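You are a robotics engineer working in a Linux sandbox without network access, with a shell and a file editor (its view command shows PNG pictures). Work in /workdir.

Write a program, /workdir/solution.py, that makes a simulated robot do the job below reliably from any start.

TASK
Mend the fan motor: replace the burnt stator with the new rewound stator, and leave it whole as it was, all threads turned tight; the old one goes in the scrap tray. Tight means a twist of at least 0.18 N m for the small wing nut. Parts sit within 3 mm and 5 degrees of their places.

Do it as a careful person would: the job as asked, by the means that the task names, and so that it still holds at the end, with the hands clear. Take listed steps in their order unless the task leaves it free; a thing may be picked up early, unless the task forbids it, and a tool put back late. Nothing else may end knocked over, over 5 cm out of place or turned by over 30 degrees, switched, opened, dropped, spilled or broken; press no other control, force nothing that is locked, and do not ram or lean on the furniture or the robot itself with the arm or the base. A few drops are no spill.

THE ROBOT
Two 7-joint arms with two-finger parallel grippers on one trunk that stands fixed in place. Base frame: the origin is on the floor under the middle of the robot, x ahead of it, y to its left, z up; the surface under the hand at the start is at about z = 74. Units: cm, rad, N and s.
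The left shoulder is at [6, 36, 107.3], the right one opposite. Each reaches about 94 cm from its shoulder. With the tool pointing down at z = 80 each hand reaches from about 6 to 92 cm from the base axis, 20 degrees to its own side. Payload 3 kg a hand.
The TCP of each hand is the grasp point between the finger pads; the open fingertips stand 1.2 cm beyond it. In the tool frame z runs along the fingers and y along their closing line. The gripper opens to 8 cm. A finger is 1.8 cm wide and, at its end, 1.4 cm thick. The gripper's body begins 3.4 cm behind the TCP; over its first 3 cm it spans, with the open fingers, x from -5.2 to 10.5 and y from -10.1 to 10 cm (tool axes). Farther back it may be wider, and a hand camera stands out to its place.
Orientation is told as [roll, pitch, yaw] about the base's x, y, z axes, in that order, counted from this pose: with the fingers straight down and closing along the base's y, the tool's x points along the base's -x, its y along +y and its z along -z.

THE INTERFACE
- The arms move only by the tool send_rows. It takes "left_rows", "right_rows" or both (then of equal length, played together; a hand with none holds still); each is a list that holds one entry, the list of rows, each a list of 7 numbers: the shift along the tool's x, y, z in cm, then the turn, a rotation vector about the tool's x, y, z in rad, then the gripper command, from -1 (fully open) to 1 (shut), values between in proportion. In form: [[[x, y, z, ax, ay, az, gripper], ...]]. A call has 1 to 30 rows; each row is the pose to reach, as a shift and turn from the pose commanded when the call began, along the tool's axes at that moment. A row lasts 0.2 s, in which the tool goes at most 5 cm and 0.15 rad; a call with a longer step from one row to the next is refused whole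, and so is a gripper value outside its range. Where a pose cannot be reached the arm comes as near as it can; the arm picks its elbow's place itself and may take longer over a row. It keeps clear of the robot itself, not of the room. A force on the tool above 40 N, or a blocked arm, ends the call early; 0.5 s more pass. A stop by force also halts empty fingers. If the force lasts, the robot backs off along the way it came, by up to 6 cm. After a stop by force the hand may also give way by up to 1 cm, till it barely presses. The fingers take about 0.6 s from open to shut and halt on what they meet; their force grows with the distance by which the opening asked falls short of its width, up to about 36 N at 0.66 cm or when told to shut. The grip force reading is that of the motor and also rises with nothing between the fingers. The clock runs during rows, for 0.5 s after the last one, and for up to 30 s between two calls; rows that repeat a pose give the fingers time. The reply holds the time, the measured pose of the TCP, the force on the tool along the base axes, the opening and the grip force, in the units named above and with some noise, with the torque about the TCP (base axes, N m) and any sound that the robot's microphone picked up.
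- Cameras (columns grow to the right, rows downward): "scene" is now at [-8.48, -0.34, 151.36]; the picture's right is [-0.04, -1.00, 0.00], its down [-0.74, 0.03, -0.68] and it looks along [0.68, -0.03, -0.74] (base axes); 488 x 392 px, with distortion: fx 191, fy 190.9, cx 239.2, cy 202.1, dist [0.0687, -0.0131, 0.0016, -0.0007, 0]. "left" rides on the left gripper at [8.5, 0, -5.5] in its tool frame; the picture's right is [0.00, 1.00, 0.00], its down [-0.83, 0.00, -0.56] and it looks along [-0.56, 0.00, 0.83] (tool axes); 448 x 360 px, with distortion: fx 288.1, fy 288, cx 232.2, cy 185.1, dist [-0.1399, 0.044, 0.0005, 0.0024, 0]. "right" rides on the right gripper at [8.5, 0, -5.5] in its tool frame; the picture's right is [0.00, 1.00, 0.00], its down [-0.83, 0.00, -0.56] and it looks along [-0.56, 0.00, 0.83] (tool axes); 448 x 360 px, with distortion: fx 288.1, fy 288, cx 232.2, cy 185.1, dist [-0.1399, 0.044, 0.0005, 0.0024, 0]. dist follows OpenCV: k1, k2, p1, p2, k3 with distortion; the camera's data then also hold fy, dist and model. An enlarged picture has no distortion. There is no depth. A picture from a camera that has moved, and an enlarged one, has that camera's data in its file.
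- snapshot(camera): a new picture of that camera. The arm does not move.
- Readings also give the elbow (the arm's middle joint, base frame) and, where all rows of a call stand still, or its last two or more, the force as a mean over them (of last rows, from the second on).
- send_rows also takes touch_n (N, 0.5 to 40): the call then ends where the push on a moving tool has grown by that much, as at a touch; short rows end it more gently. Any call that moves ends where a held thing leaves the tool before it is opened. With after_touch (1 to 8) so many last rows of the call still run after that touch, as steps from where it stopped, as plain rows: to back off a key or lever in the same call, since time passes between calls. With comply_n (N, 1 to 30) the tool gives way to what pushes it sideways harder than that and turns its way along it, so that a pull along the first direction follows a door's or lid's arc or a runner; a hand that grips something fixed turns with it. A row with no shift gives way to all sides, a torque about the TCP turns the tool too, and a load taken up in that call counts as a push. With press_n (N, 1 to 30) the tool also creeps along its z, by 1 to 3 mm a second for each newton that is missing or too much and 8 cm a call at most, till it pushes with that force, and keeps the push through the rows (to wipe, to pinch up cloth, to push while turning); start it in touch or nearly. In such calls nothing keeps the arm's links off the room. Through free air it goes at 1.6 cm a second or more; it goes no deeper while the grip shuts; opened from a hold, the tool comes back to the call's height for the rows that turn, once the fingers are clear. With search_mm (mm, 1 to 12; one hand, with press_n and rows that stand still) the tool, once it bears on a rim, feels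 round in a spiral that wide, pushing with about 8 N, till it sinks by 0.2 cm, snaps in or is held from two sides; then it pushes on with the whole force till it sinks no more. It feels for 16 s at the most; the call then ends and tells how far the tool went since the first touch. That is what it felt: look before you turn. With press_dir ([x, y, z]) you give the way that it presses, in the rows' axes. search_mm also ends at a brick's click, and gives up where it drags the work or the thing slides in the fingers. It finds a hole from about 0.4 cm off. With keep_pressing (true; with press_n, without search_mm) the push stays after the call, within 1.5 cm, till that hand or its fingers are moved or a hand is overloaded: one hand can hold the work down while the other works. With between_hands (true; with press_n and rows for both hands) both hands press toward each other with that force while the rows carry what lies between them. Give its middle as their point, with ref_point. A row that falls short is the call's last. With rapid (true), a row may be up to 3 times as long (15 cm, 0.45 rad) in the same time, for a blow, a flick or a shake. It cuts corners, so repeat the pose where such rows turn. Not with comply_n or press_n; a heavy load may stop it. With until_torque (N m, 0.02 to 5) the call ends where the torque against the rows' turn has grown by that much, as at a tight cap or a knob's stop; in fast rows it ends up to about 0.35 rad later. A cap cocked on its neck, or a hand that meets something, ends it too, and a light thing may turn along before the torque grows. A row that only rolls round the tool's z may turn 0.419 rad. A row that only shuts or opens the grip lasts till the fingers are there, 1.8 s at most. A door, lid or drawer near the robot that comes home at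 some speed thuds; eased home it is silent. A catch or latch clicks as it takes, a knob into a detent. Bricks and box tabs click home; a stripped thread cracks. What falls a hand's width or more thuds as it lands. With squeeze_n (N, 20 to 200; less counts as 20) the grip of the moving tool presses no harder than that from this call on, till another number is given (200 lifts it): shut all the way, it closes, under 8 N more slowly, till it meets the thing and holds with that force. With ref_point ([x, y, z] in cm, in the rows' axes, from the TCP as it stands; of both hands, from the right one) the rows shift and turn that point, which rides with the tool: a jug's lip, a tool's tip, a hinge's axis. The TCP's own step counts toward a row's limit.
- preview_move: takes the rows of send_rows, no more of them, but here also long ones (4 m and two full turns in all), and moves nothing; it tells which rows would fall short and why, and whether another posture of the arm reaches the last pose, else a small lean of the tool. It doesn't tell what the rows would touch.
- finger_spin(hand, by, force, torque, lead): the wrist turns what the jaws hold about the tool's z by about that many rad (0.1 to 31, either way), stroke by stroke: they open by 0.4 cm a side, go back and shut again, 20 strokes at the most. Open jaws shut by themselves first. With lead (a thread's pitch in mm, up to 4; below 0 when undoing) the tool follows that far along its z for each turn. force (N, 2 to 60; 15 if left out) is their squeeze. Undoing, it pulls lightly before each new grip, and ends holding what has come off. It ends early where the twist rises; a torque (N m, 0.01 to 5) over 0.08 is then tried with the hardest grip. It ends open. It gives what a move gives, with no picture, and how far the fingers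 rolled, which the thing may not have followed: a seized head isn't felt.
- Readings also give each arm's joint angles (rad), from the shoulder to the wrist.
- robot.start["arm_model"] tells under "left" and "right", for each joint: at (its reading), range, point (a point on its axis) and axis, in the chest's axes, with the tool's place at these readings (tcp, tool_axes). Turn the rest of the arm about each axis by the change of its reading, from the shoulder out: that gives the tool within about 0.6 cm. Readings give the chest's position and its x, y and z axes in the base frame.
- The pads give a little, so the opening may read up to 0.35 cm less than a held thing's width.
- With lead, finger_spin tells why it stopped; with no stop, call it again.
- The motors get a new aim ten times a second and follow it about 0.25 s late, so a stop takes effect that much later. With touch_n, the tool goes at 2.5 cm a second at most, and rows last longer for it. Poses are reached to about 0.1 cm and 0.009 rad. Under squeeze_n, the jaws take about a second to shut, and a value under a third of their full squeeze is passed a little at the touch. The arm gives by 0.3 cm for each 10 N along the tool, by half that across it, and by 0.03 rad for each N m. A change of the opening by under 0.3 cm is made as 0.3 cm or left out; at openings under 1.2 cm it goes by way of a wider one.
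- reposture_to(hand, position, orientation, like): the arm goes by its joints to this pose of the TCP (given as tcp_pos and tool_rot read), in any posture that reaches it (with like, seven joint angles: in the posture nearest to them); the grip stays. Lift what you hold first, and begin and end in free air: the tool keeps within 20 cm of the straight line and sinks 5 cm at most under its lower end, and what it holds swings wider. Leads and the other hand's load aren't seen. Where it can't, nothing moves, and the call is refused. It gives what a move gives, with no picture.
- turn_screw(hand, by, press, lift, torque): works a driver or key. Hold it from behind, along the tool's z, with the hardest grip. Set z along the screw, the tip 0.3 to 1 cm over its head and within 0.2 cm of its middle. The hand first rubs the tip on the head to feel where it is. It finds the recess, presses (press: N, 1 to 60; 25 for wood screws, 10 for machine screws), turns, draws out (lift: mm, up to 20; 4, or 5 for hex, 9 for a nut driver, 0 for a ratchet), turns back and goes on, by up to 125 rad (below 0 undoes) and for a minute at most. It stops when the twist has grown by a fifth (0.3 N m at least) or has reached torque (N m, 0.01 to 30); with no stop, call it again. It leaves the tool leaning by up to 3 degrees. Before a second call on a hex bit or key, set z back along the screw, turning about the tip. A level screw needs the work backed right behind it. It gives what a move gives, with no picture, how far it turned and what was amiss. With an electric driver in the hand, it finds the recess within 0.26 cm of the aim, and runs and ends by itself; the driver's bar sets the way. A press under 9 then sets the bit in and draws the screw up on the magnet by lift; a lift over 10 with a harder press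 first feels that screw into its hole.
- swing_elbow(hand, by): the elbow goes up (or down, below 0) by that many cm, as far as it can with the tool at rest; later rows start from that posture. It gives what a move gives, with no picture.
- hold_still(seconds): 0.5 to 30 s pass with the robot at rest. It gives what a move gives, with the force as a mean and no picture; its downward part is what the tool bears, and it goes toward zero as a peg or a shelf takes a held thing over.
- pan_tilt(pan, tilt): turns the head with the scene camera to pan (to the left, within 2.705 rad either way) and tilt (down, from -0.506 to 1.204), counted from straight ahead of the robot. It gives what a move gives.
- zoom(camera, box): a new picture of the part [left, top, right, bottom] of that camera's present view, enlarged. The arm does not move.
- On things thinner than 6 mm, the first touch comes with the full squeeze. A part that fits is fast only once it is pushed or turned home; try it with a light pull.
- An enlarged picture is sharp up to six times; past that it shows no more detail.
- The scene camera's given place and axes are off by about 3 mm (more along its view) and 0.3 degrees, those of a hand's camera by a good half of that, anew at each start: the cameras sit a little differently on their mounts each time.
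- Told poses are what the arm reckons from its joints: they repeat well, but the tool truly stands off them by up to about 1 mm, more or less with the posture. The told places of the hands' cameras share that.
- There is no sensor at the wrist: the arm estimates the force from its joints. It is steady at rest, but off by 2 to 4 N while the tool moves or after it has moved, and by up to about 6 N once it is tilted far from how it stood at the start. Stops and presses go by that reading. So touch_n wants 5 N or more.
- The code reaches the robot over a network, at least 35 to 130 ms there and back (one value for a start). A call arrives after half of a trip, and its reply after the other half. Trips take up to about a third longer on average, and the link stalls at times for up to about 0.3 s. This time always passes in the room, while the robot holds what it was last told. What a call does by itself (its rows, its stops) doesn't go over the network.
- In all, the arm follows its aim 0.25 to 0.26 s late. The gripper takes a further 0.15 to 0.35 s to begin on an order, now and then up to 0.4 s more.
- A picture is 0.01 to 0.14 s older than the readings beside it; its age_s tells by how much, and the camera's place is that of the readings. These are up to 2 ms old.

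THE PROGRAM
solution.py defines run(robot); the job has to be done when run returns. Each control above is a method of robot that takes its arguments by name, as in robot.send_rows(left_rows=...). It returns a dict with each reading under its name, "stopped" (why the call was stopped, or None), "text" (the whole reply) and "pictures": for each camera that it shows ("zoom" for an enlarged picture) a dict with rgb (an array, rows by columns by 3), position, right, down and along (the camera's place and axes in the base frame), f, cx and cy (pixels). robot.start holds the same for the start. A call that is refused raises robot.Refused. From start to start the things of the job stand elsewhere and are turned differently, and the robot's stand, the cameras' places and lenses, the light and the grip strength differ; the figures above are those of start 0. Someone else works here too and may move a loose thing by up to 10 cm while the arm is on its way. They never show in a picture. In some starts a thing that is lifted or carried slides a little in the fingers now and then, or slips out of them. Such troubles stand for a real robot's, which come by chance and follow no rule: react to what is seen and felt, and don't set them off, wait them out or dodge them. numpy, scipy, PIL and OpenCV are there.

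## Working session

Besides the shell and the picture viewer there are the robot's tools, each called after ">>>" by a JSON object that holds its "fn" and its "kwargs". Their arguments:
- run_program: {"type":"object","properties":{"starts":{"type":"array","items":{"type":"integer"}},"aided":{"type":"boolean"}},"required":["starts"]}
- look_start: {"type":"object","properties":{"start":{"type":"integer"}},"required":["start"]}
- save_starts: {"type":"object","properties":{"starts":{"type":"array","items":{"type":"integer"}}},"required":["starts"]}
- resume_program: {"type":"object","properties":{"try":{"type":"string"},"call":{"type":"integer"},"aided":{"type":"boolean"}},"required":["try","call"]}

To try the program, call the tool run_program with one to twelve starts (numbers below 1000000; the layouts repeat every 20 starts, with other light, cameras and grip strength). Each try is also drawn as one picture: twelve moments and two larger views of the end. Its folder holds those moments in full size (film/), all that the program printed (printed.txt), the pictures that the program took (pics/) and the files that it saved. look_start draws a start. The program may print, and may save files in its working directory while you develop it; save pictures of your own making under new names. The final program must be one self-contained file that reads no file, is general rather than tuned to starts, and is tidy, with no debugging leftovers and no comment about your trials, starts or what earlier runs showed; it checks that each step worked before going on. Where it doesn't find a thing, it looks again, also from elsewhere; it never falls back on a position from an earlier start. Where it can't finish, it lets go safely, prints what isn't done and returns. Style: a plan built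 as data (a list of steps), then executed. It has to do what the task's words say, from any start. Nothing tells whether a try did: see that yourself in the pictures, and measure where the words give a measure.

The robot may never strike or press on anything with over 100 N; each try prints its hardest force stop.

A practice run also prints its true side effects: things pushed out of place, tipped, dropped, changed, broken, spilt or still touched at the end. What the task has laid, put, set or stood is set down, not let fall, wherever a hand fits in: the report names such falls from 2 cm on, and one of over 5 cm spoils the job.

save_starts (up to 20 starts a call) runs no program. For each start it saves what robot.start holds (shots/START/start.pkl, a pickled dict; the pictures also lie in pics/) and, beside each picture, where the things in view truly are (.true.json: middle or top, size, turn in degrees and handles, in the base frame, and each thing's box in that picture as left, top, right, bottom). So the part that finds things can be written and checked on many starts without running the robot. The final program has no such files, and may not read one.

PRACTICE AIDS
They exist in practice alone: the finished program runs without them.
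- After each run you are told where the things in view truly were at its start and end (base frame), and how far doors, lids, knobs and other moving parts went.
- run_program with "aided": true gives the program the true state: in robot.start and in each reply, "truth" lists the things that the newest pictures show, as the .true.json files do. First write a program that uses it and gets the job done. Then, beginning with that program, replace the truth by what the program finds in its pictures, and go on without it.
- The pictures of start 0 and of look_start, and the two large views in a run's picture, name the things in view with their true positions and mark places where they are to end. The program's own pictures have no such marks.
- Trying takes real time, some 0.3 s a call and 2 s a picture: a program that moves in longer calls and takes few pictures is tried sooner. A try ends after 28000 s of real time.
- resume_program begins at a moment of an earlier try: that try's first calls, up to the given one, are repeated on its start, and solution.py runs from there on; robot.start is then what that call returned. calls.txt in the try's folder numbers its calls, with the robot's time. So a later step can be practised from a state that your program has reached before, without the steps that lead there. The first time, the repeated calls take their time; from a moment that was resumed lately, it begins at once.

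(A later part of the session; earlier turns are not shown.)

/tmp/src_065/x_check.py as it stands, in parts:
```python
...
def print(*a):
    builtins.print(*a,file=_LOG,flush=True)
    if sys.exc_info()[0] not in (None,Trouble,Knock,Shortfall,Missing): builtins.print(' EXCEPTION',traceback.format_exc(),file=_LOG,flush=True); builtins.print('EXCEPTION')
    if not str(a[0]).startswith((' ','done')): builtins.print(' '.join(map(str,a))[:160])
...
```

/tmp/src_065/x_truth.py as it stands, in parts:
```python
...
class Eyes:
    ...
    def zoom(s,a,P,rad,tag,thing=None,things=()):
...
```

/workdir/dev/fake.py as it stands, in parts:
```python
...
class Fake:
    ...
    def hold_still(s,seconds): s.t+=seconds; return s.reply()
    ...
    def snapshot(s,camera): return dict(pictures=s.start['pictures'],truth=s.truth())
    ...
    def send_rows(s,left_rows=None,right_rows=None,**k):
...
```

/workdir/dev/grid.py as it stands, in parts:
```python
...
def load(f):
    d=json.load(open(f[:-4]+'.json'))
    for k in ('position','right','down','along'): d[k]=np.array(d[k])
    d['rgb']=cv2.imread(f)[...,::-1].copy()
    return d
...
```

View /workdir/runs/065_start157/film.png

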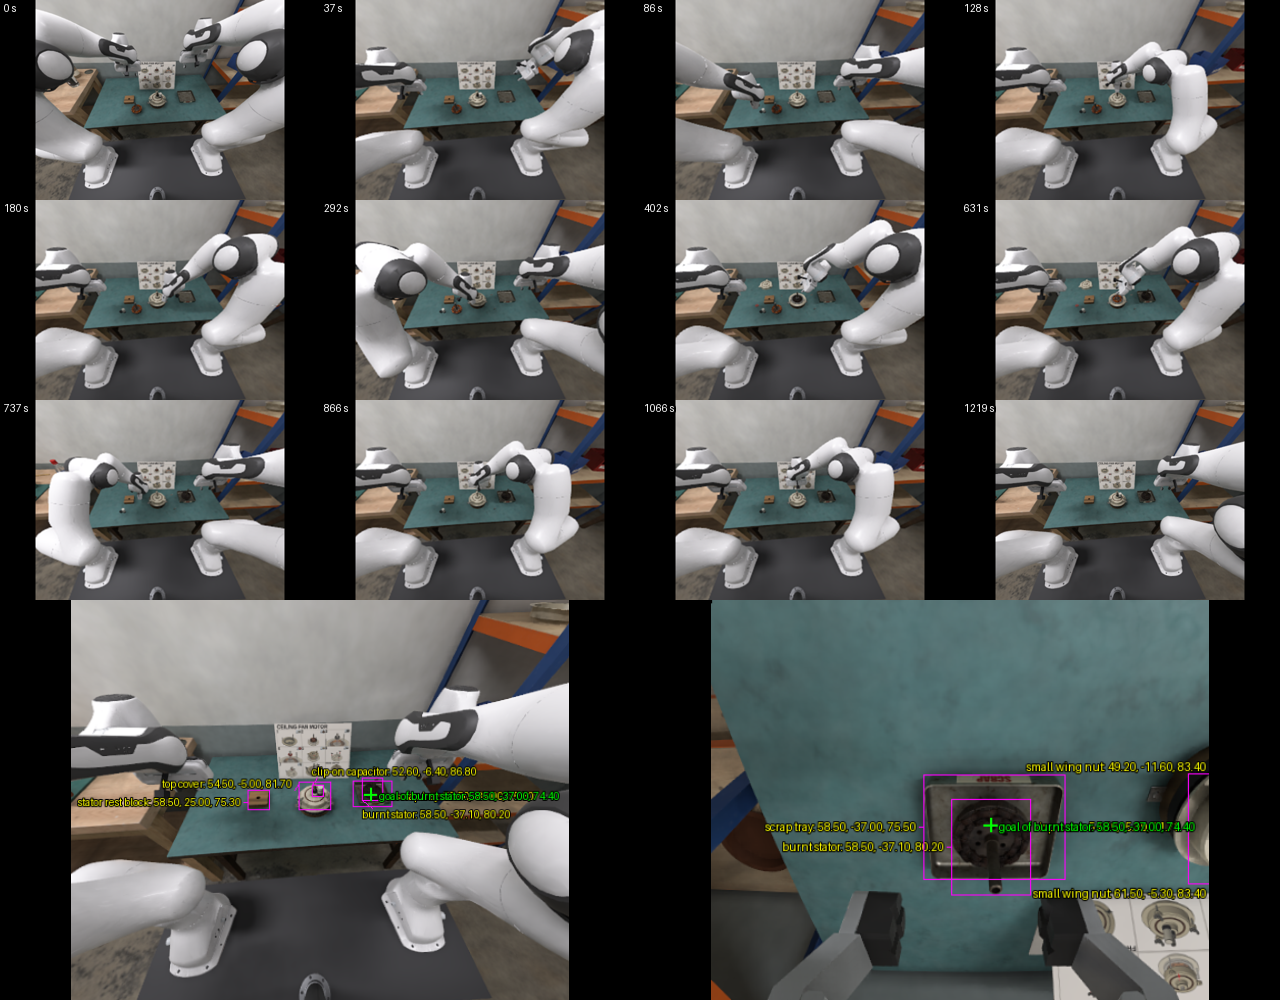

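```bash
cd /workdir; cat dev/mont.py; ls runs/065_start157/pics | tail -12; ls runs/065_start148/pics | tail -4; tail -5 runs/065_start148/calls.txt
```

```text
import sys,glob,json
from PIL import Image, ImageDraw
run,a,b=sys.argv[1],int(sys.argv[2]),int(sys.argv[3]); step=int(sys.argv[4]) if len(sys.argv)>4 else 1
num=lambda f:int(f.split('/')[-1].split('_')[0])
fs=sorted(glob.glob(f'/workdir/runs/{run}/pics/*_zoom.png'),key=num); fs=[f for f in fs if a<=num(f)<=b][::step][:30]
n=5 if len(fs)>12 else 4; w,h=(320,257) if n==5 else (400,322)
W=Image.new('RGB',(n*w,-(-len(fs)//n)*h))
for i,f in enumerate(fs):
    im=Image.open(f).resize((w,h)); j=json.load(open(f[:-3]+'json')); ImageDraw.Draw(im).text((5,5),f"{num(f)} {[round(x,1) for x in j['position']]}",fill=(255,255,0)); W.paste(im,(i%n*w,i//n*h))
W.save('/tmp/m.png'); print([num(f) for f in fs])
902_zoom.json
902_zoom.png
906_zoom.json
906_zoom.png
908_zoom.json
908_zoom.png
915_zoom.json
915_zoom.png
919_zoom.json
919_zoom.png
923_zoom.json
923_zoom.png
969_zoom.json
969_zoom.png
973_zoom.json
973_zoom.png
909 1303.8 s send_rows
910 1305.0 s send_rows
911 1306.4 s send_rows
912 1306.5 s zoom
913 1311.5 s send_rows
```

```bash
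cd /workdir; python dev/mont.py 065_start157 870 923; cp /tmp/m.png /tmp/m157.png; python dev/mont.py 065_start148 640 973 2; cp /tmp/m.png /tmp/m148.png
```

```text
[884, 885, 901, 902, 906, 908, 915, 919, 923]
[651, 662, 666, 675, 681, 687, 700, 732, 740, 745, 755, 758, 769, 795, 826, 865, 895, 913, 934, 951, 956, 969]
```

View /tmp/m157.png

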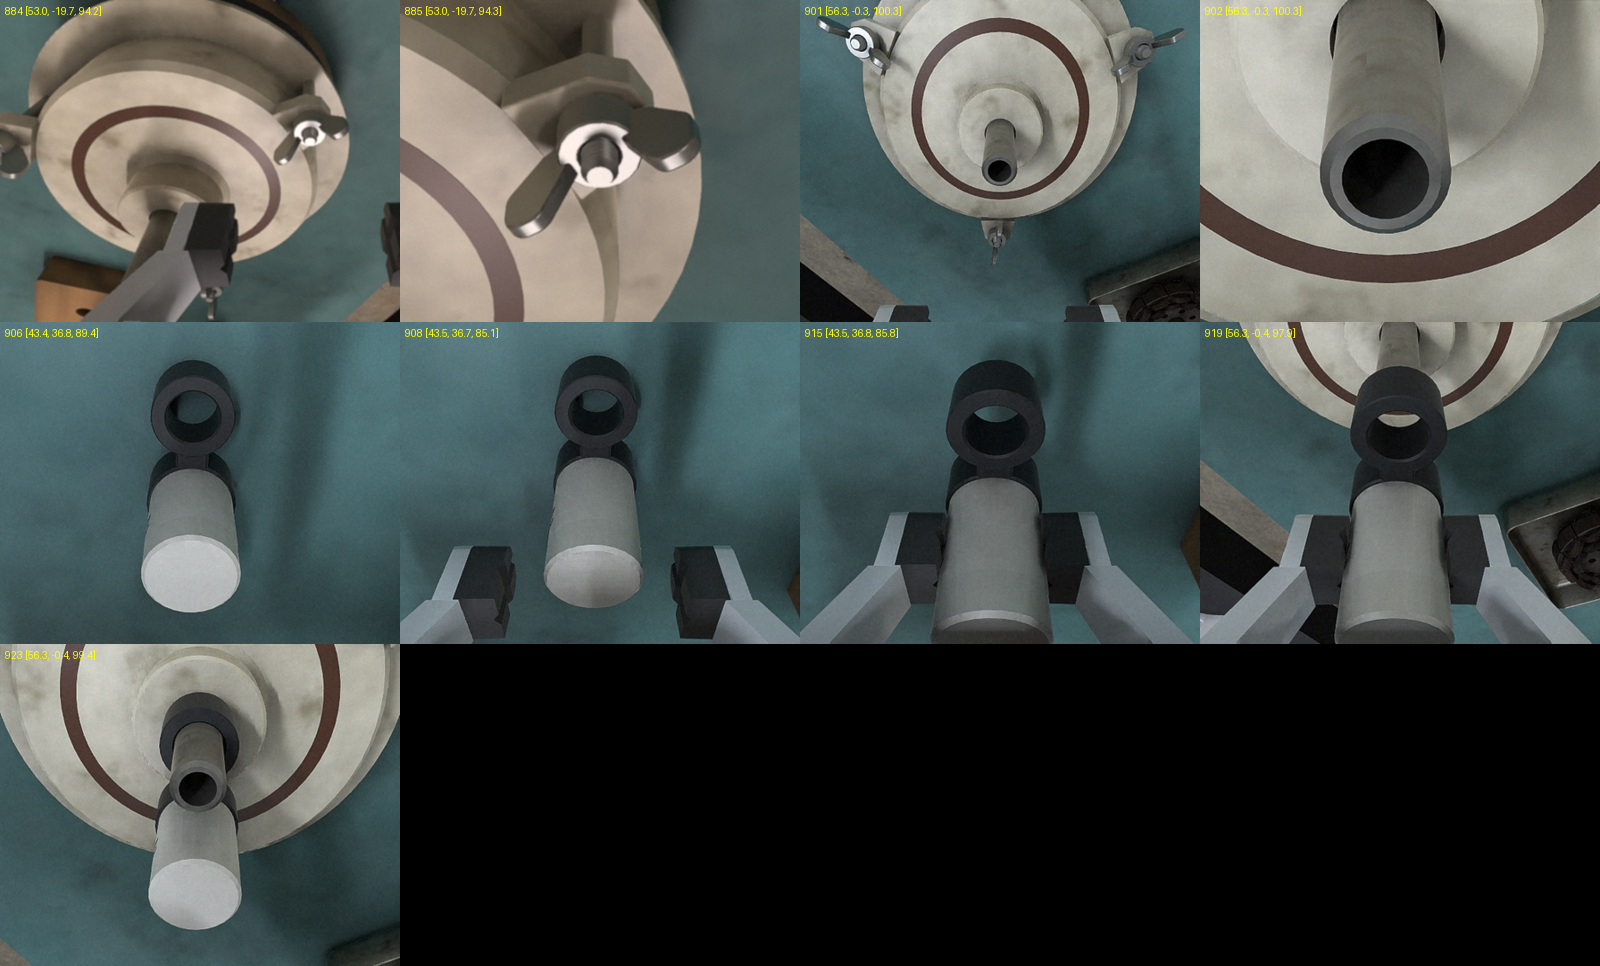

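View /tmp/m148.png

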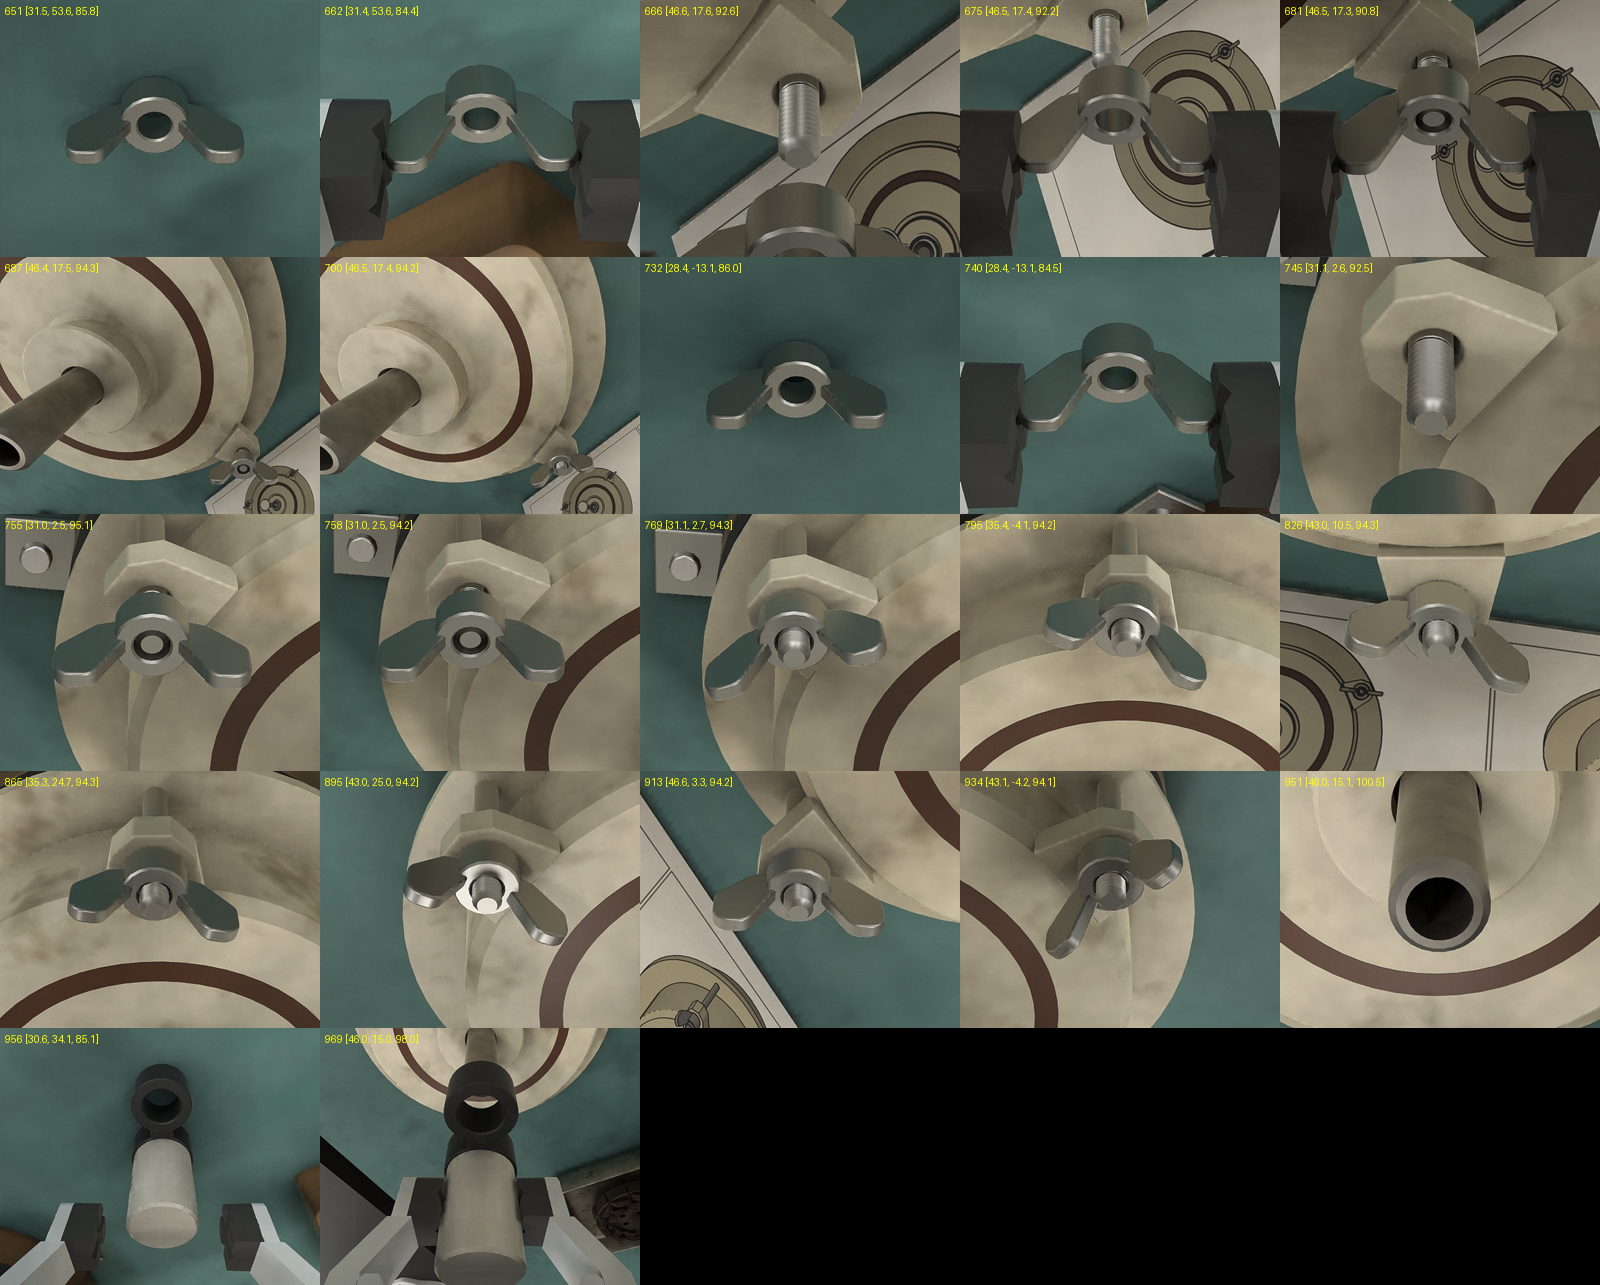

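```bash
cd /workdir; ls runs/065_start149/film; ls runs/065_start149/pics | tail -1; python dev/mont.py 065_start149 430 690 4
```

```text
00_0s.png
01_48s.png
02_86s.png
03_140s.png
04_222s.png
05_354s.png
06_497s.png
07_688s.png
08_852s.png
09_1055s.png
10_1232s.png
11_1458s.png
991_zoom.png
[430, 438, 445, 454, 478, 493, 513, 526, 541, 553, 581, 603, 611, 622, 640, 658, 669]
```

View /tmp/m.png

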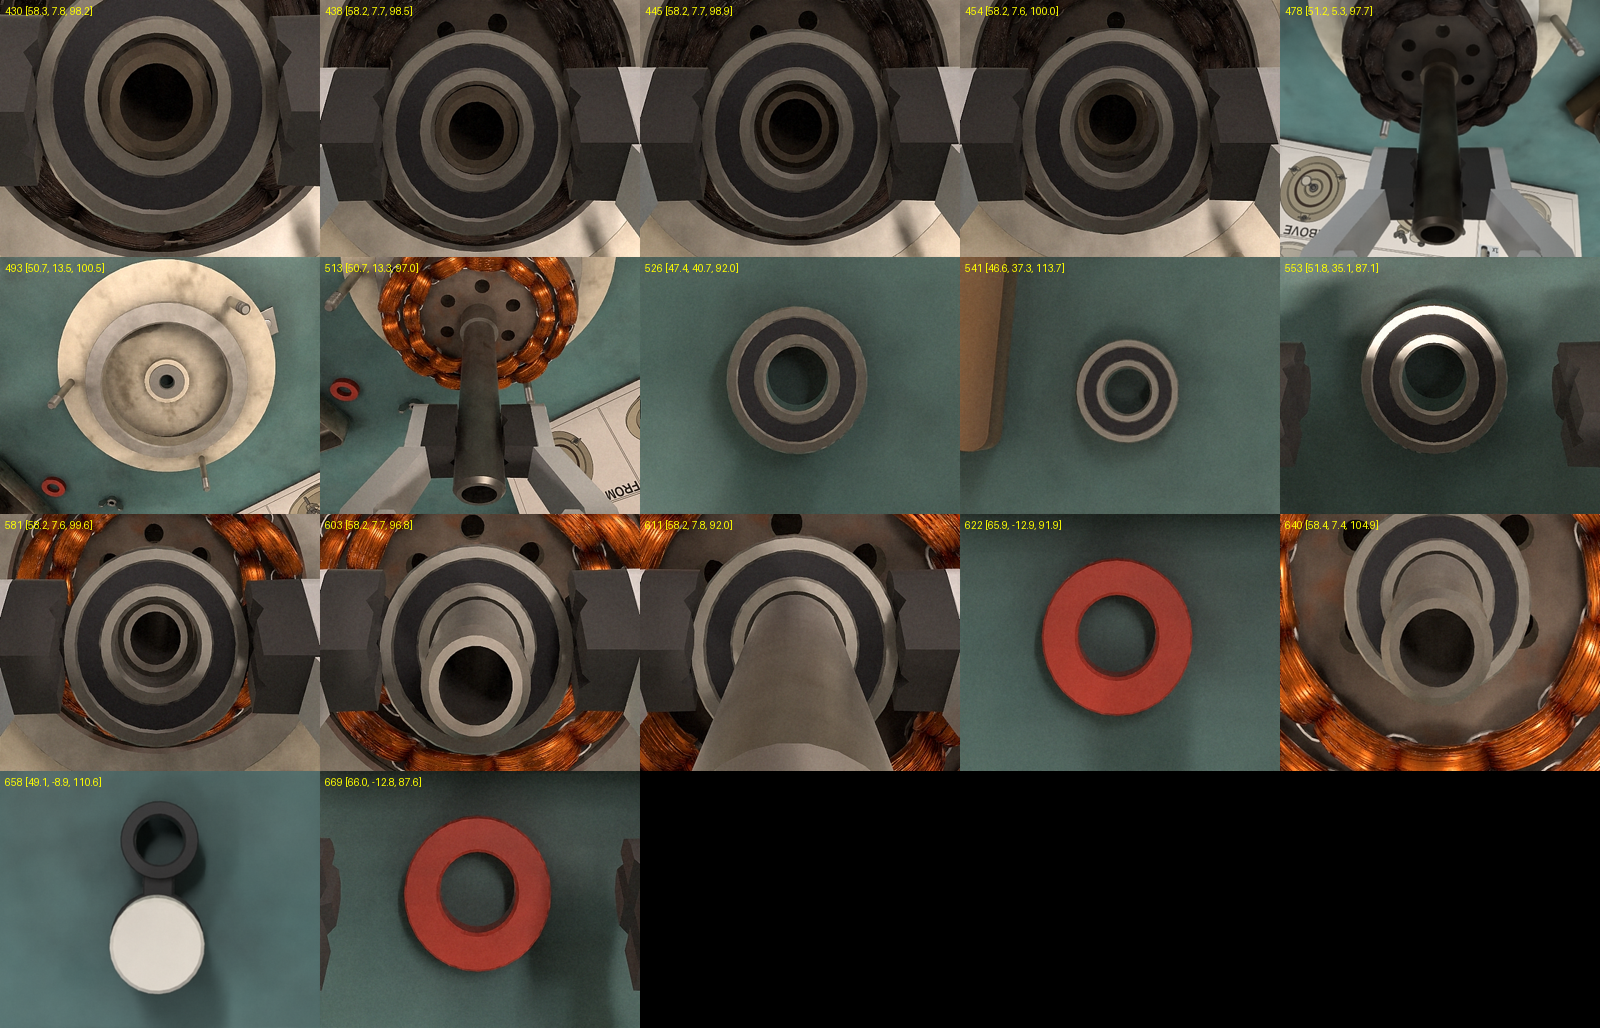

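```bash
cd /workdir; cat > dev/calls.py <<'EOF'
import sys,glob,json
run,a,b=sys.argv[1],int(sys.argv[2]),int(sys.argv[3])
num=lambda f:int(f.split('/')[-1].split('_')[0])
fs=sorted(glob.glob(f'/workdir/runs/{run}/pics/*_zoom.png'),key=num); k=0; last=0; out=[]
for l in open(f'/workdir/runs/{run}/calls.txt'):
    l=l.strip()
    if l.endswith('zoom'):
        last=num(fs[k]); l+=f" pic {last} {[round(x,1) for x in json.load(open(fs[k][:-3]+'json'))['position']]}"; k+=1
    if a<=last<=b: out.append(l.replace('send_rows','r').replace('preview_move','pv').replace(' s ','s '))
print(' | '.join(out))
EOF
python dev/calls.py 065_start149 613 690; echo; python dev/calls.py 065_start148 700 940
```

```text
562 789.3s zoom pic 614 [58.1, 7.8, 101.7] | 563 789.6s pv | 564 790.6s r | 565 790.8s zoom pic 617 [58.3, 7.3, 104.9] | 566 791.1s zoom pic 618 [58.3, 7.3, 104.9] | 567 791.4s pv | 568 794.6s r | 569 795.5s r | 570 795.6s zoom pic 622 [65.9, -12.9, 91.9] | 571 798.3s r | 572 799.5s r | 573 800.6s r | 574 801.4s r | 575 808.1s r | 576 809.0s r | 577 809.1s pv | 578 812.6s r | 579 812.7s zoom pic 632 [63.5, -23.1, 110.6] | 580 813.0s pv | 581 816.0s r | 582 816.2s zoom pic 635 [49.1, -8.8, 110.6] | 583 820.7s r | 584 820.8s pv | 585 825.3s r | 586 825.5s zoom pic 639 [58.4, 7.4, 104.9] | 587 825.9s zoom pic 640 [58.4, 7.4, 104.9] | 588 826.1s pv | 589 829.4s r | 590 829.5s zoom pic 643 [65.9, -12.9, 92.0] | 591 832.0s r | 592 832.1s zoom pic 645 [66.0, -12.8, 87.7] | 593 834.1s r | 594 835.1s r | 595 836.1s r | 596 837.2s r | 597 843.8s r | 598 844.9s r | 599 845.0s pv | 600 848.5s r | 601 848.6s zoom pic 654 [63.3, -23.3, 110.7] | 602 849.0s pv | 603 851.8s r | 604 851.9s zoom pic 658 [49.1, -8.9, 110.6] | 605 856.4s r | 606 856.5s pv | 607 861.0s r | 608 861.2s zoom pic 662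 [58.4, 7.5, 104.8] | 609 861.6s zoom pic 663 [58.4, 7.5, 104.8] | 610 861.9s pv | 611 865.1s r | 612 866.0s r | 613 866.1s zoom pic 667 [66.0, -12.8, 91.9] | 614 868.5s r | 615 868.7s zoom pic 669 [66.0, -12.8, 87.6] | 616 870.3s r | 617 871.2s r | 618 872.2s r | 619 873.0s r | 620 873.9s r | 621 875.1s r | 622 876.3s r | 623 877.3s r | 624 877.5s zoom pic 678 [66.0, -12.8, 88.4] | 625 878.6s r | 626 881.8s r | 627 882.7s r | 628 883.5s r | 629 884.3s r | 630 885.1s r | 631 885.3s zoom pic 685 [58.3, 7.6, 100.7] | 632 890.2s r | 633 891.8s r | 634 893.4s r | 635 893.5s zoom pic 689 [58.4, 7.6, 102.1] | 636 898.1s r | 637 898.3s pv | 638 904.5s r

645 957.0s zoom pic 700 [46.5, 17.4, 94.2] | 646 957.1s zoom pic 701 [46.4, 17.4, 94.2] | 647 960.4s r | 648 961.4s r | 649 962.4s r | 650 963.4s r | 651 964.6s r | 652 966.0s r | 653 967.6s r | 654 969.1s r | 655 970.8s r | 656 972.4s r | 657 974.0s r | 658 975.6s r | 659 977.2s r | 660 979.5s r | 661 984.1s r | 662 986.0s r | 663 986.8s r | 664 987.5s r | 665 988.4s r | 666 989.8s r | 667 991.1s r | 668 993.2s r | 669 994.2s r | 670 995.1s r | 671 999.3s r | 672 999.4s pv | 673 999.5s pv | 674 1004.4s r | 675 1005.5s r | 676 1005.6s zoom pic 732 [28.4, -13.1, 86.0] | 677 1007.4s r | 678 1007.5s zoom pic 734 [28.4, -12.9, 83.7] | 679 1009.2s r | 680 1010.0s r | 681 1011.9s r | 682 1013.1s r | 683 1014.1s r | 684 1014.2s zoom pic 740 [28.4, -13.1, 84.5] | 685 1015.3s r | 686 1017.7s r | 687 1017.8s zoom pic 743 [31.2, 2.5, 94.0] | 688 1018.9s r | 689 1018.9s zoom pic 745 [31.1, 2.6, 92.5] | 690 1019.8s r | 691 1020.6s r | 692 1021.4s r | 693 1022.2s r | 694 1023.0s r | 695 1023.1s zoom pic 751 [31.1, 2.6, 92.0] | 696 1025.1s r | 697 1026.1s r | 698 1027.3s r | 699 1027.4s zoom pic 755 [31.0, 2.5, 95.1] | 700 1028.3s r | 701 1028.4s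 zoom pic 757 [31.0, 2.5, 94.2] | 702 1028.6s zoom pic 758 [31.0, 2.5, 94.2] | 703 1031.1s r | 704 1032.5s r | 705 1039.2s r | 706 1045.8s r | 707 1048.2s r | 708 1048.3s pv | 709 1049.1s r | 710 1052.1s r | 711 1052.2s zoom pic 768 [31.1, 2.7, 94.3] | 712 1052.4s zoom pic 769 [31.1, 2.7, 94.3] | 713 1055.7s r | 714 1056.7s r | 715 1057.7s r | 716 1058.7s r | 717 1059.9s r | 718 1060.7s r | 719 1062.1s r | 720 1063.7s r | 721 1065.3s r | 722 1066.9s r | 723 1068.5s r | 724 1070.1s r | 725 1071.7s r | 726 1073.4s r | 727 1078.0s r | 728 1079.8s r | 729 1080.6s r | 730 1081.8s r | 731 1084.1s r | 732 1086.8s r | 733 1087.8s r | 734 1087.9s pv | 735 1088.7s r | 736 1092.3s r | 737 1092.4s zoom pic 794 [35.4, -4.0, 94.2] | 738 1092.6s zoom pic 795 [35.4, -4.1, 94.2] | 739 1094.8s r | 740 1096.0s r | 741 1097.0s r | 742 1098.0s r | 743 1099.2s r | 744 1100.0s r | 745 1100.8s r | 746 1101.6s r | 747 1102.4s r | 748 1103.8s r | 749 1104.8s r | 750 1105.8s r | 751 1106.8s r | 752 1107.8s r | 753 1108.9s r | 754 1109.9s r | 755 1110.9s r | 756 1111.9s r | 757 1112.9s r | 758 1113.9s r | 759 1114.9s r | 760 1115.9s r | 761 1118.1s r | 762 1119.3s r | 763 1120.1s r | 764 1125.5s r | 765 1125.6s pv | 766 1129.8s r | 767 1129.9s zoom pic 825 [43.0, 10.5, 94.3] | 768 1130.1s zoom pic 826 [43.0, 10.5, 94.3] | 769 1132.3s r | 770 1133.3s r | 771 1134.3s r | 772 1135.3s r | 773 1136.5s r | 774 1137.3s r | 775 1138.1s r | 776 1138.9s r | 777 1139.7s r | 778 1141.1s r | 779 1142.1s r | 780 1143.1s r | 781 1144.1s r | 782 1145.1s r | 783 1146.1s r | 784 1147.1s r | 785 1148.1s r | 786 1149.1s r | 787 1150.1s r | 788 1151.1s r | 789 1152.0s r | 790 1153.2s r | 791 1154.2s r | 792 1155.2s r | 793 1156.3s r | 794 1157.3s r | 795 1158.3s r | 796 1159.3s r | 797 1160.3s r | 798 1161.3s r | 799 1162.9s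 r | 800 1164.0s r | 801 1164.1s pv | 802 1165.2s r | 803 1167.3s r | 804 1168.3s r | 805 1168.4s zoom pic 864 [35.3, 24.7, 94.3] | 806 1168.5s zoom pic 865 [35.3, 24.7, 94.3] | 807 1171.0s r | 808 1171.9s r | 809 1173.0s r | 810 1174.0s r | 811 1175.2s r | 812 1176.0s r | 813 1176.8s r | 814 1177.6s r | 815 1178.4s r | 816 1180.3s r | 817 1181.3s r | 818 1182.3s r | 819 1183.3s r | 820 1184.4s r | 821 1185.4s r | 822 1186.4s r | 823 1187.4s r | 824 1188.4s r | 825 1189.4s r | 826 1190.4s r | 827 1191.4s r | 828 1192.4s r | 829 1193.4s r | 830 1195.5s r | 831 1196.5s r | 832 1196.6s pv | 833 1197.4s r | 834 1200.8s r | 835 1201.0s zoom pic 894 [43.0, 25.0, 94.2] | 836 1201.2s zoom pic 895 [43.0, 25.0, 94.2] | 837 1203.5s r | 838 1204.5s r | 839 1205.5s r | 840 1206.5s r | 841 1207.7s r | 842 1209.1s r | 843 1210.1s r | 844 1211.1s r | 845 1212.1s r | 846 1213.1s r | 847 1214.3s r | 848 1215.4s r | 849 1215.5s pv | 850 1216.3s r | 851 1222.5s r | 852 1222.6s zoom pic 912 [46.6, 3.3, 94.2] | 853 1222.8s zoom pic 913 [46.6, 3.3, 94.2] | 854 1226.8s r | 855 1227.8s r | 856 1228.8s r | 857 1229.8s r | 858 1231.0s r | 859 1231.8s r | 860 1232.7s r | 861 1233.5s r | 862 1234.3s r | 863 1235.7s r | 864 1236.7s r | 865 1237.7s r | 866 1238.7s r | 867 1240.3s r | 868 1241.4s r | 869 1242.3s r | 870 1246.6s r | 871 1246.8s pv | 872 1252.2s r | 873 1252.2s zoom pic 933 [43.1, -4.2, 94.1] | 874 1252.4s zoom pic 934 [43.1, -4.2, 94.1] | 875 1255.2s r | 876 1256.2s r | 877 1257.2s r | 878 1258.2s r | 879 1259.5s r | 880 1260.9s r | 881 1261.8s r | 882 1262.8s r | 883 1263.8s r | 884 1265.0s r | 885 1266.0s r | 886 1266.9s r | 887 1272.3s r | 888 1272.4s pv | 889 1276.4s r
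```

```bash
cd /workdir; cat > solution.py <<'EOF'
import numpy as np
def run(robot):
    r=robot.start
    def show(tag,r): print(tag,'yaw %.0f'%np.degrees(r['left_tool_rot'][2]),'tz',r['left_ft_torque'][2],'w',r['left_grip_width'],'F',r['left_wrist_force'],r['stopped'] or '', 'CRACK' if 'crack' in r['text'] else '')
    print(r['left_tcp_pos'],r['right_tcp_pos']); show('start',r)
    row=lambda a,g:[0,0,0,0,0,float(np.radians(a)),g]
    show('shut',robot.send_rows(left_rows=[[row(0,1)]]))
    for k in range(20): show(k+1,robot.send_rows(left_rows=[[row(6,1),row(6,1)]]))
    show('open',robot.send_rows(left_rows=[[row(0,-0.15)]]))
    robot.send_rows(left_rows=[[row(-6*k,-0.15) for k in range(1,6)]])
    for k in range(5): show('idle',robot.send_rows(left_rows=[[row(6,-0.15),row(6,-0.15)]]))
EOF
```

```text
(no output)
```

>>> {"fn": "resume_program", "kwargs": {"try": "065_start148", "call": 777, "aided": true}}

```text
start 148: the program ran to its end; ended at 1169 s after 28 calls; force stops 1, the hardest at 45 N; side effects: none; picture: runs/066_start148/film.png
truly, at the start (base frame, cm): rewound stator middle [47.3, 26.4, 79.8], turned 179.0 degrees; top cover middle [44.4, 10.0, 81.7], turned -90.0 degrees; clip-on capacitor middle [42.6, 8.5, 86.8], turned -120.0 degrees; small wing nut middle [51.5, 10.0, 83.4], turned -90.0 degrees; small wing nut middle [39.5, 16.9, 83.4], turned -90.0 degrees; small wing nut middle [39.5, 3.1, 83.4], turned -90.0 degrees; burnt stator middle [43.5, 10.0, 82.8], turned -90.0 degrees; scrap top [48.5, -22.0, 74.4], turned -90.0 degrees; motor housing middle [43.5, 10.0, 80.0], turned -90.0 degrees; motor leaflet middle [68.4, 17.3, 87.3], turned -100.0 degrees; stator rest block middle [48.5, 40.0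, 75.3], turned -90.0 degrees; scrap tray middle [48.5, -22.0, 75.5], turned -90.0 degrees
truly, at the end (base frame, cm): rewound stator middle [43.4, 10.4, 82.8], turned -177.0 degrees; top cover middle [44.4, 10.5, 81.7], turned -90.0 degrees; clip-on capacitor middle [36.6, 30.4, 76.6], turned -30.0 degrees; small wing nut middle [51.4, 10.4, 83.4], turned -39.0 degrees; small wing nut middle [39.4, 17.3, 83.4], turned -161.0 degrees; small wing nut middle [39.5, 3.5, 83.4], turned 67.0 degrees; burnt stator middle [48.5, -22.1, 80.2], turned -30.0 degrees; scrap top [48.5, -22.0, 74.4], turned -90.0 degrees; motor housing middle [43.4, 10.4, 80.0], turned -90.0 degrees; motor leaflet middle [68.4, 17.3, 87.3], turned -100.0 degrees; stator rest block middle [48.5, 40.0, 75.3], turned -90.0 degrees; scrap tray middle [48.5, -22.0, 75.5], turned -90.0 degrees
[51.52, 10.5, 84.78] [39.99, -40.05, 103.96]
start yaw 72 tz -0.11 w 4.62 F [1.7, 0.0, 0.5]  
shut yaw 72 tz -0.1 w 0.52 F [3.8, -1.8, 0.1]  
1 yaw 67 tz 0.03 w 0.52 F [3.6, -3.0, 0.4]  
2 yaw 61 tz -0.12 w 0.52 F [4.5, 0.3, 1.8]  
3 yaw 55 tz 0.07 w 0.52 F [2.5, -1.8, 0.9]  
4 yaw 48 tz 0.0 w 0.52 F [3.9, -2.6, 1.3]  
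5 yaw 43 tz 0.05 w 0.52 F [4.5, -3.2, 1.6]  
6 yaw 37 tz -0.02 w 0.52 F [5.8, -2.0, 0.4]  
7 yaw 30 tz 0.08 w 0.52 F [7.1, -1.7, 1.9]  
8 yaw 25 tz 0.07 w 0.52 F [3.2, -3.1, 2.4]  
9 yaw 18 tz 0.03 w 0.52 F [6.2, -1.8, 0.5]  
10 yaw 12 tz -0.06 w 0.52 F [2.9, -3.5, 0.9]  
11 yaw 6 tz -0.02 w 0.52 F [2.0, -3.1, 2.0]  
12 yaw 0 tz 0.01 w 0.52 F [1.9, -3.6, 1.8]  
13 yaw -6 tz 0.05 w 0.52 F [4.2, -4.1, 1.2]  
14 yaw -12 tz -0.06 w 0.52 F [3.5, -3.9, 0.9]  
15 yaw -18 tz 0.16 w 0.52 F [3.6, -1.6, 3.9]  
16 yaw -24 tz 0.08 w 0.52 F [3.9, -2.4, 3.9]  
17 yaw -30 tz 0.13 w 0.52 F [0.9, -0.6, 3.6]  
18 yaw -36 tz 0.2 w 0.52 F [2.0, 0.7, 3.9]  
19 yaw -42 tz 0.25 w 0.52 F [3.2, -1.5, 3.4]  
20 yaw -47 tz 0.27 w 0.55 F [3.6, -0.3, 2.1]  
open yaw -48 tz 0.02 w 4.51 F [0.9, 0.9, -0.4]  
idle yaw -24 tz -0.01 w 4.51 F [-1.9, -0.1, 2.2]  
idle yaw -30 tz 0.01 w 4.51 F [0.6, -0.2, 1.2]  
idle yaw -36 tz -0.12 w 4.51 F [1.3, 0.4, 0.5]  
idle yaw -42 tz -0.09 w 4.51 F [-0.8, -0.1, 1.6]  
idle yaw -48 tz -0.05 w 4.51 F [-0.5, -0.8, 0.4]
```

```bash
cd /workdir; cat > solution.py <<'EOF'
import numpy as np, pickle
from scipy.spatial.transform import Rotation as R
def run(robot):
    r=robot.hold_still(seconds=0.5)
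    def show(tag,r): print(tag,r['left_tcp_pos'],r['left_tool_rot'],'F',r['left_wrist_force'],'T',r['left_ft_torque'],'J',r['left_joint angles'],'E',r['left_elbow'],r['stopped'] or '')
    show('start',r); g=1-4.8/4
    M=R.from_euler('xyz',r['left_tool_rot']).as_matrix()@np.diag([-1,1,-1.]); d=M.T@[0,0,-1]
    for k in range(6):
        r=robot.send_rows(left_rows=[[[*map(float,d*s),0,0,0,g] for s in (0.5,1.0)]],touch_n=12); show(k,r)
        if r['stopped']: break
    robot.zoom(camera='scene',box=[140,100,340,260]); robot.zoom(camera='scene',box=[190,140,290,220])
    robot.send_rows(right_rows=[[[0,0,0,-0.1*k,0,0,-1] for k in range(1,7)]])
    robot.snapshot(camera='right')
EOF
```

```text
(no output)
```

>>> {"fn": "resume_program", "kwargs": {"try": "065_start149", "call": 570, "aided": true}}

```text
start 149: the program ran to its end; ended at 804 s after 10 calls; force stops 0; side effects: fm stator is still touched; picture: runs/067_start149/film.png
truly, at the start (base frame, cm): rewound stator middle [58.0, 33.1, 81.7], turned -95.0 degrees; top cover middle [59.5, 10.0, 81.7], turned -90.0 degrees; clip-on capacitor middle [57.6, 8.5, 86.8], turned -120.0 degrees; small wing nut middle [66.5, 10.0, 83.4], turned -90.0 degrees; small wing nut middle [54.5, 16.9, 83.4], turned -90.0 degrees; small wing nut middle [54.5, 3.1, 83.4], turned -90.0 degrees; burnt stator middle [58.5, 10.0, 82.8], turned -90.0 degrees; scrap top [63.5, -22.0, 74.4], turned -90.0 degrees; stator rest block middle [58.0, 33.1, 75.3], turned -95.0 degrees; motor housing middle [58.5, 10.0, 80.0], turned -90.0 degrees; scrap tray middle [63.5, -22.0, 75.5], turned -90.0 degrees
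truly, at the end (base frame, cm): rewound stator middle [58.5, 9.8, 82.9], turned -89.0 degrees; upper bearing middle [58.5, 9.8, 81.8], turned -139.0 degrees; thrust ring middle [66.2, -10.6, 74.3], turned -90.0 degrees; top cover middle [47.4, -38.5, 76.5], turned -90.0 degrees; clip-on capacitor middle [49.3, -9.5, 76.6], turned -91.0 degrees; small wing nut middle [71.7, -5.1, 74.9], turned 49.0 degrees; small wing nut middle [46.3, 22.9, 74.9], turned -98.0 degrees; small wing nut middle [49.1, -24.5, 74.9], turned 108.0 degrees; burnt stator middle [63.5, -22.1, 80.2], turned 25.0 degrees; scrap top [63.5, -22.0, 74.4], turned -90.0 degrees; scrap tray middle [63.5, -22.0, 75.5], turned -90.0 degrees; motor housing middle [58.5, 9.7, 80.0], turned -90.0 degrees; motor leaflet middle [88.1, 22.7, 87.3], turned -76.0 degrees; stator rest block middle [58.0, 33.1, 75.3], turned -95.0 degrees
start [66.07, -10.7, 81.99] [-0.006, 0.78, 1.571] F [-0.4, -0.7, -0.9] T [-0.2, -0.04, 0.05] J [-0.058, 1.119, 0.81, 1.585, 0.098, 0.339, 1.759] E [37.19, 31.81, 116.0] 
0 [66.05, -10.67, 80.98] [-0.006, 0.78, 1.571] F [0.0, -1.6, -0.3] T [-0.24, 0.11, 0.23] J [-0.052, 1.138, 0.805, 1.574, 0.096, 0.332, 1.749] E [37.4, 31.71, 115.31] 
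1 [66.05, -10.68, 80.04] [-0.006, 0.78, 1.571] F [-0.8, -0.1, -0.1] T [-0.32, -0.13, 0.14] J [-0.045, 1.157, 0.799, 1.564, 0.096, 0.325, 1.738] E [37.5, 31.49, 114.7] 
2 [66.11, -10.66, 79.05] [-0.006, 0.78, 1.569] F [-1.8, 0.8, 0.1] T [-0.27, -0.04, 0.16] J [-0.04, 1.178, 0.794, 1.55, 0.096, 0.321, 1.726] E [37.6, 31.41, 114.01] 
3 [66.07, -10.77, 78.19] [-0.007, 0.78, 1.568] F [-0.2, 0.3, -0.7] T [-0.43, 0.02, 0.04] J [-0.031, 1.199, 0.791, 1.536, 0.096, 0.314, 1.717] E [37.7, 31.09, 113.39] 
4 [66.02, -10.89, 77.71] [-0.005, 0.78, 1.571] F [-0.4, 0.8, -0.6] T [-0.23, -0.04, 0.07] J [-0.024, 1.208, 0.787, 1.527, 0.096, 0.314, 1.716] E [37.72, 31.01, 113.1] stopped in row 2 (left hand): the arm was blocked (hand on something outside); the commanded pose is now the measured one
```

```bash
cd /workdir; cp /tmp/final_065.py solution.py; ls runs/067_start149/pics; python - <<'EOF'
import glob,pickle
from PIL import Image
fs=sorted(glob.glob('/workdir/runs/067_start149/pics/*.png'))[-3:]
W=Image.new('RGB',(1800,490))
for i,f in enumerate(fs): W.paste(Image.open(f).resize((600,482)),(600*i,0))
W.save('/tmp/m.png'); print(fs)
f=glob.glob('/workdir/shots/*/start.pkl'); print(f[:2]); s=pickle.load(open(f[0],'rb')); print(s['arm_model']['left'])
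EOF
```

```text
623_zoom.json
623_zoom.png
630_zoom.json
630_zoom.png
631_zoom.json
631_zoom.png
633_right.json
633_right.png
['/workdir/runs/067_start149/pics/630_zoom.png', '/workdir/runs/067_start149/pics/631_zoom.png', '/workdir/runs/067_start149/pics/633_right.png']
['/workdir/shots/3/start.pkl', '/workdir/shots/8/start.pkl']
{'at': [0.22393, -0.22427, 0.10943, 2.39599, 0.02793, 0.97128, 0.31346], 'range': [[-2.86234, 2.86234], [-1.72788, 1.72788], [-2.86234, 2.86234], [0.10472, 3.03687], [-2.86234, 2.86234], [-0.57596, 3.12414], [-3.64774, 2.07694]], 'point': [[6.0, 36.0, 0.0], [6.0, 36.0, 0.0], [-0.85, 37.56, 30.81], [6.74, 34.91, 32.63], [41.21, 23.46, 17.68], [41.21, 23.46, 17.68], [49.56, 20.76, 6.96]], 'axis': [[0.0, 0.0, -1.0], [0.222, 0.975, 0.0], [0.2169, -0.0494, -0.975], [0.3246, 0.9456, 0.0243], [-0.7839, 0.2545, 0.5663], [0.3097, 0.9508, 0.0013], [0.002, -0.002, 1.0]], 'slides': [False, False, False, False, False, False, False], 'tcp': [49.54, 20.78, -3.04], 'tool_axes': [[-1.0, 0.0014, 0.002], [0.0014, 1.0, 0.002], [-0.002, 0.002, -1.0]]}
```

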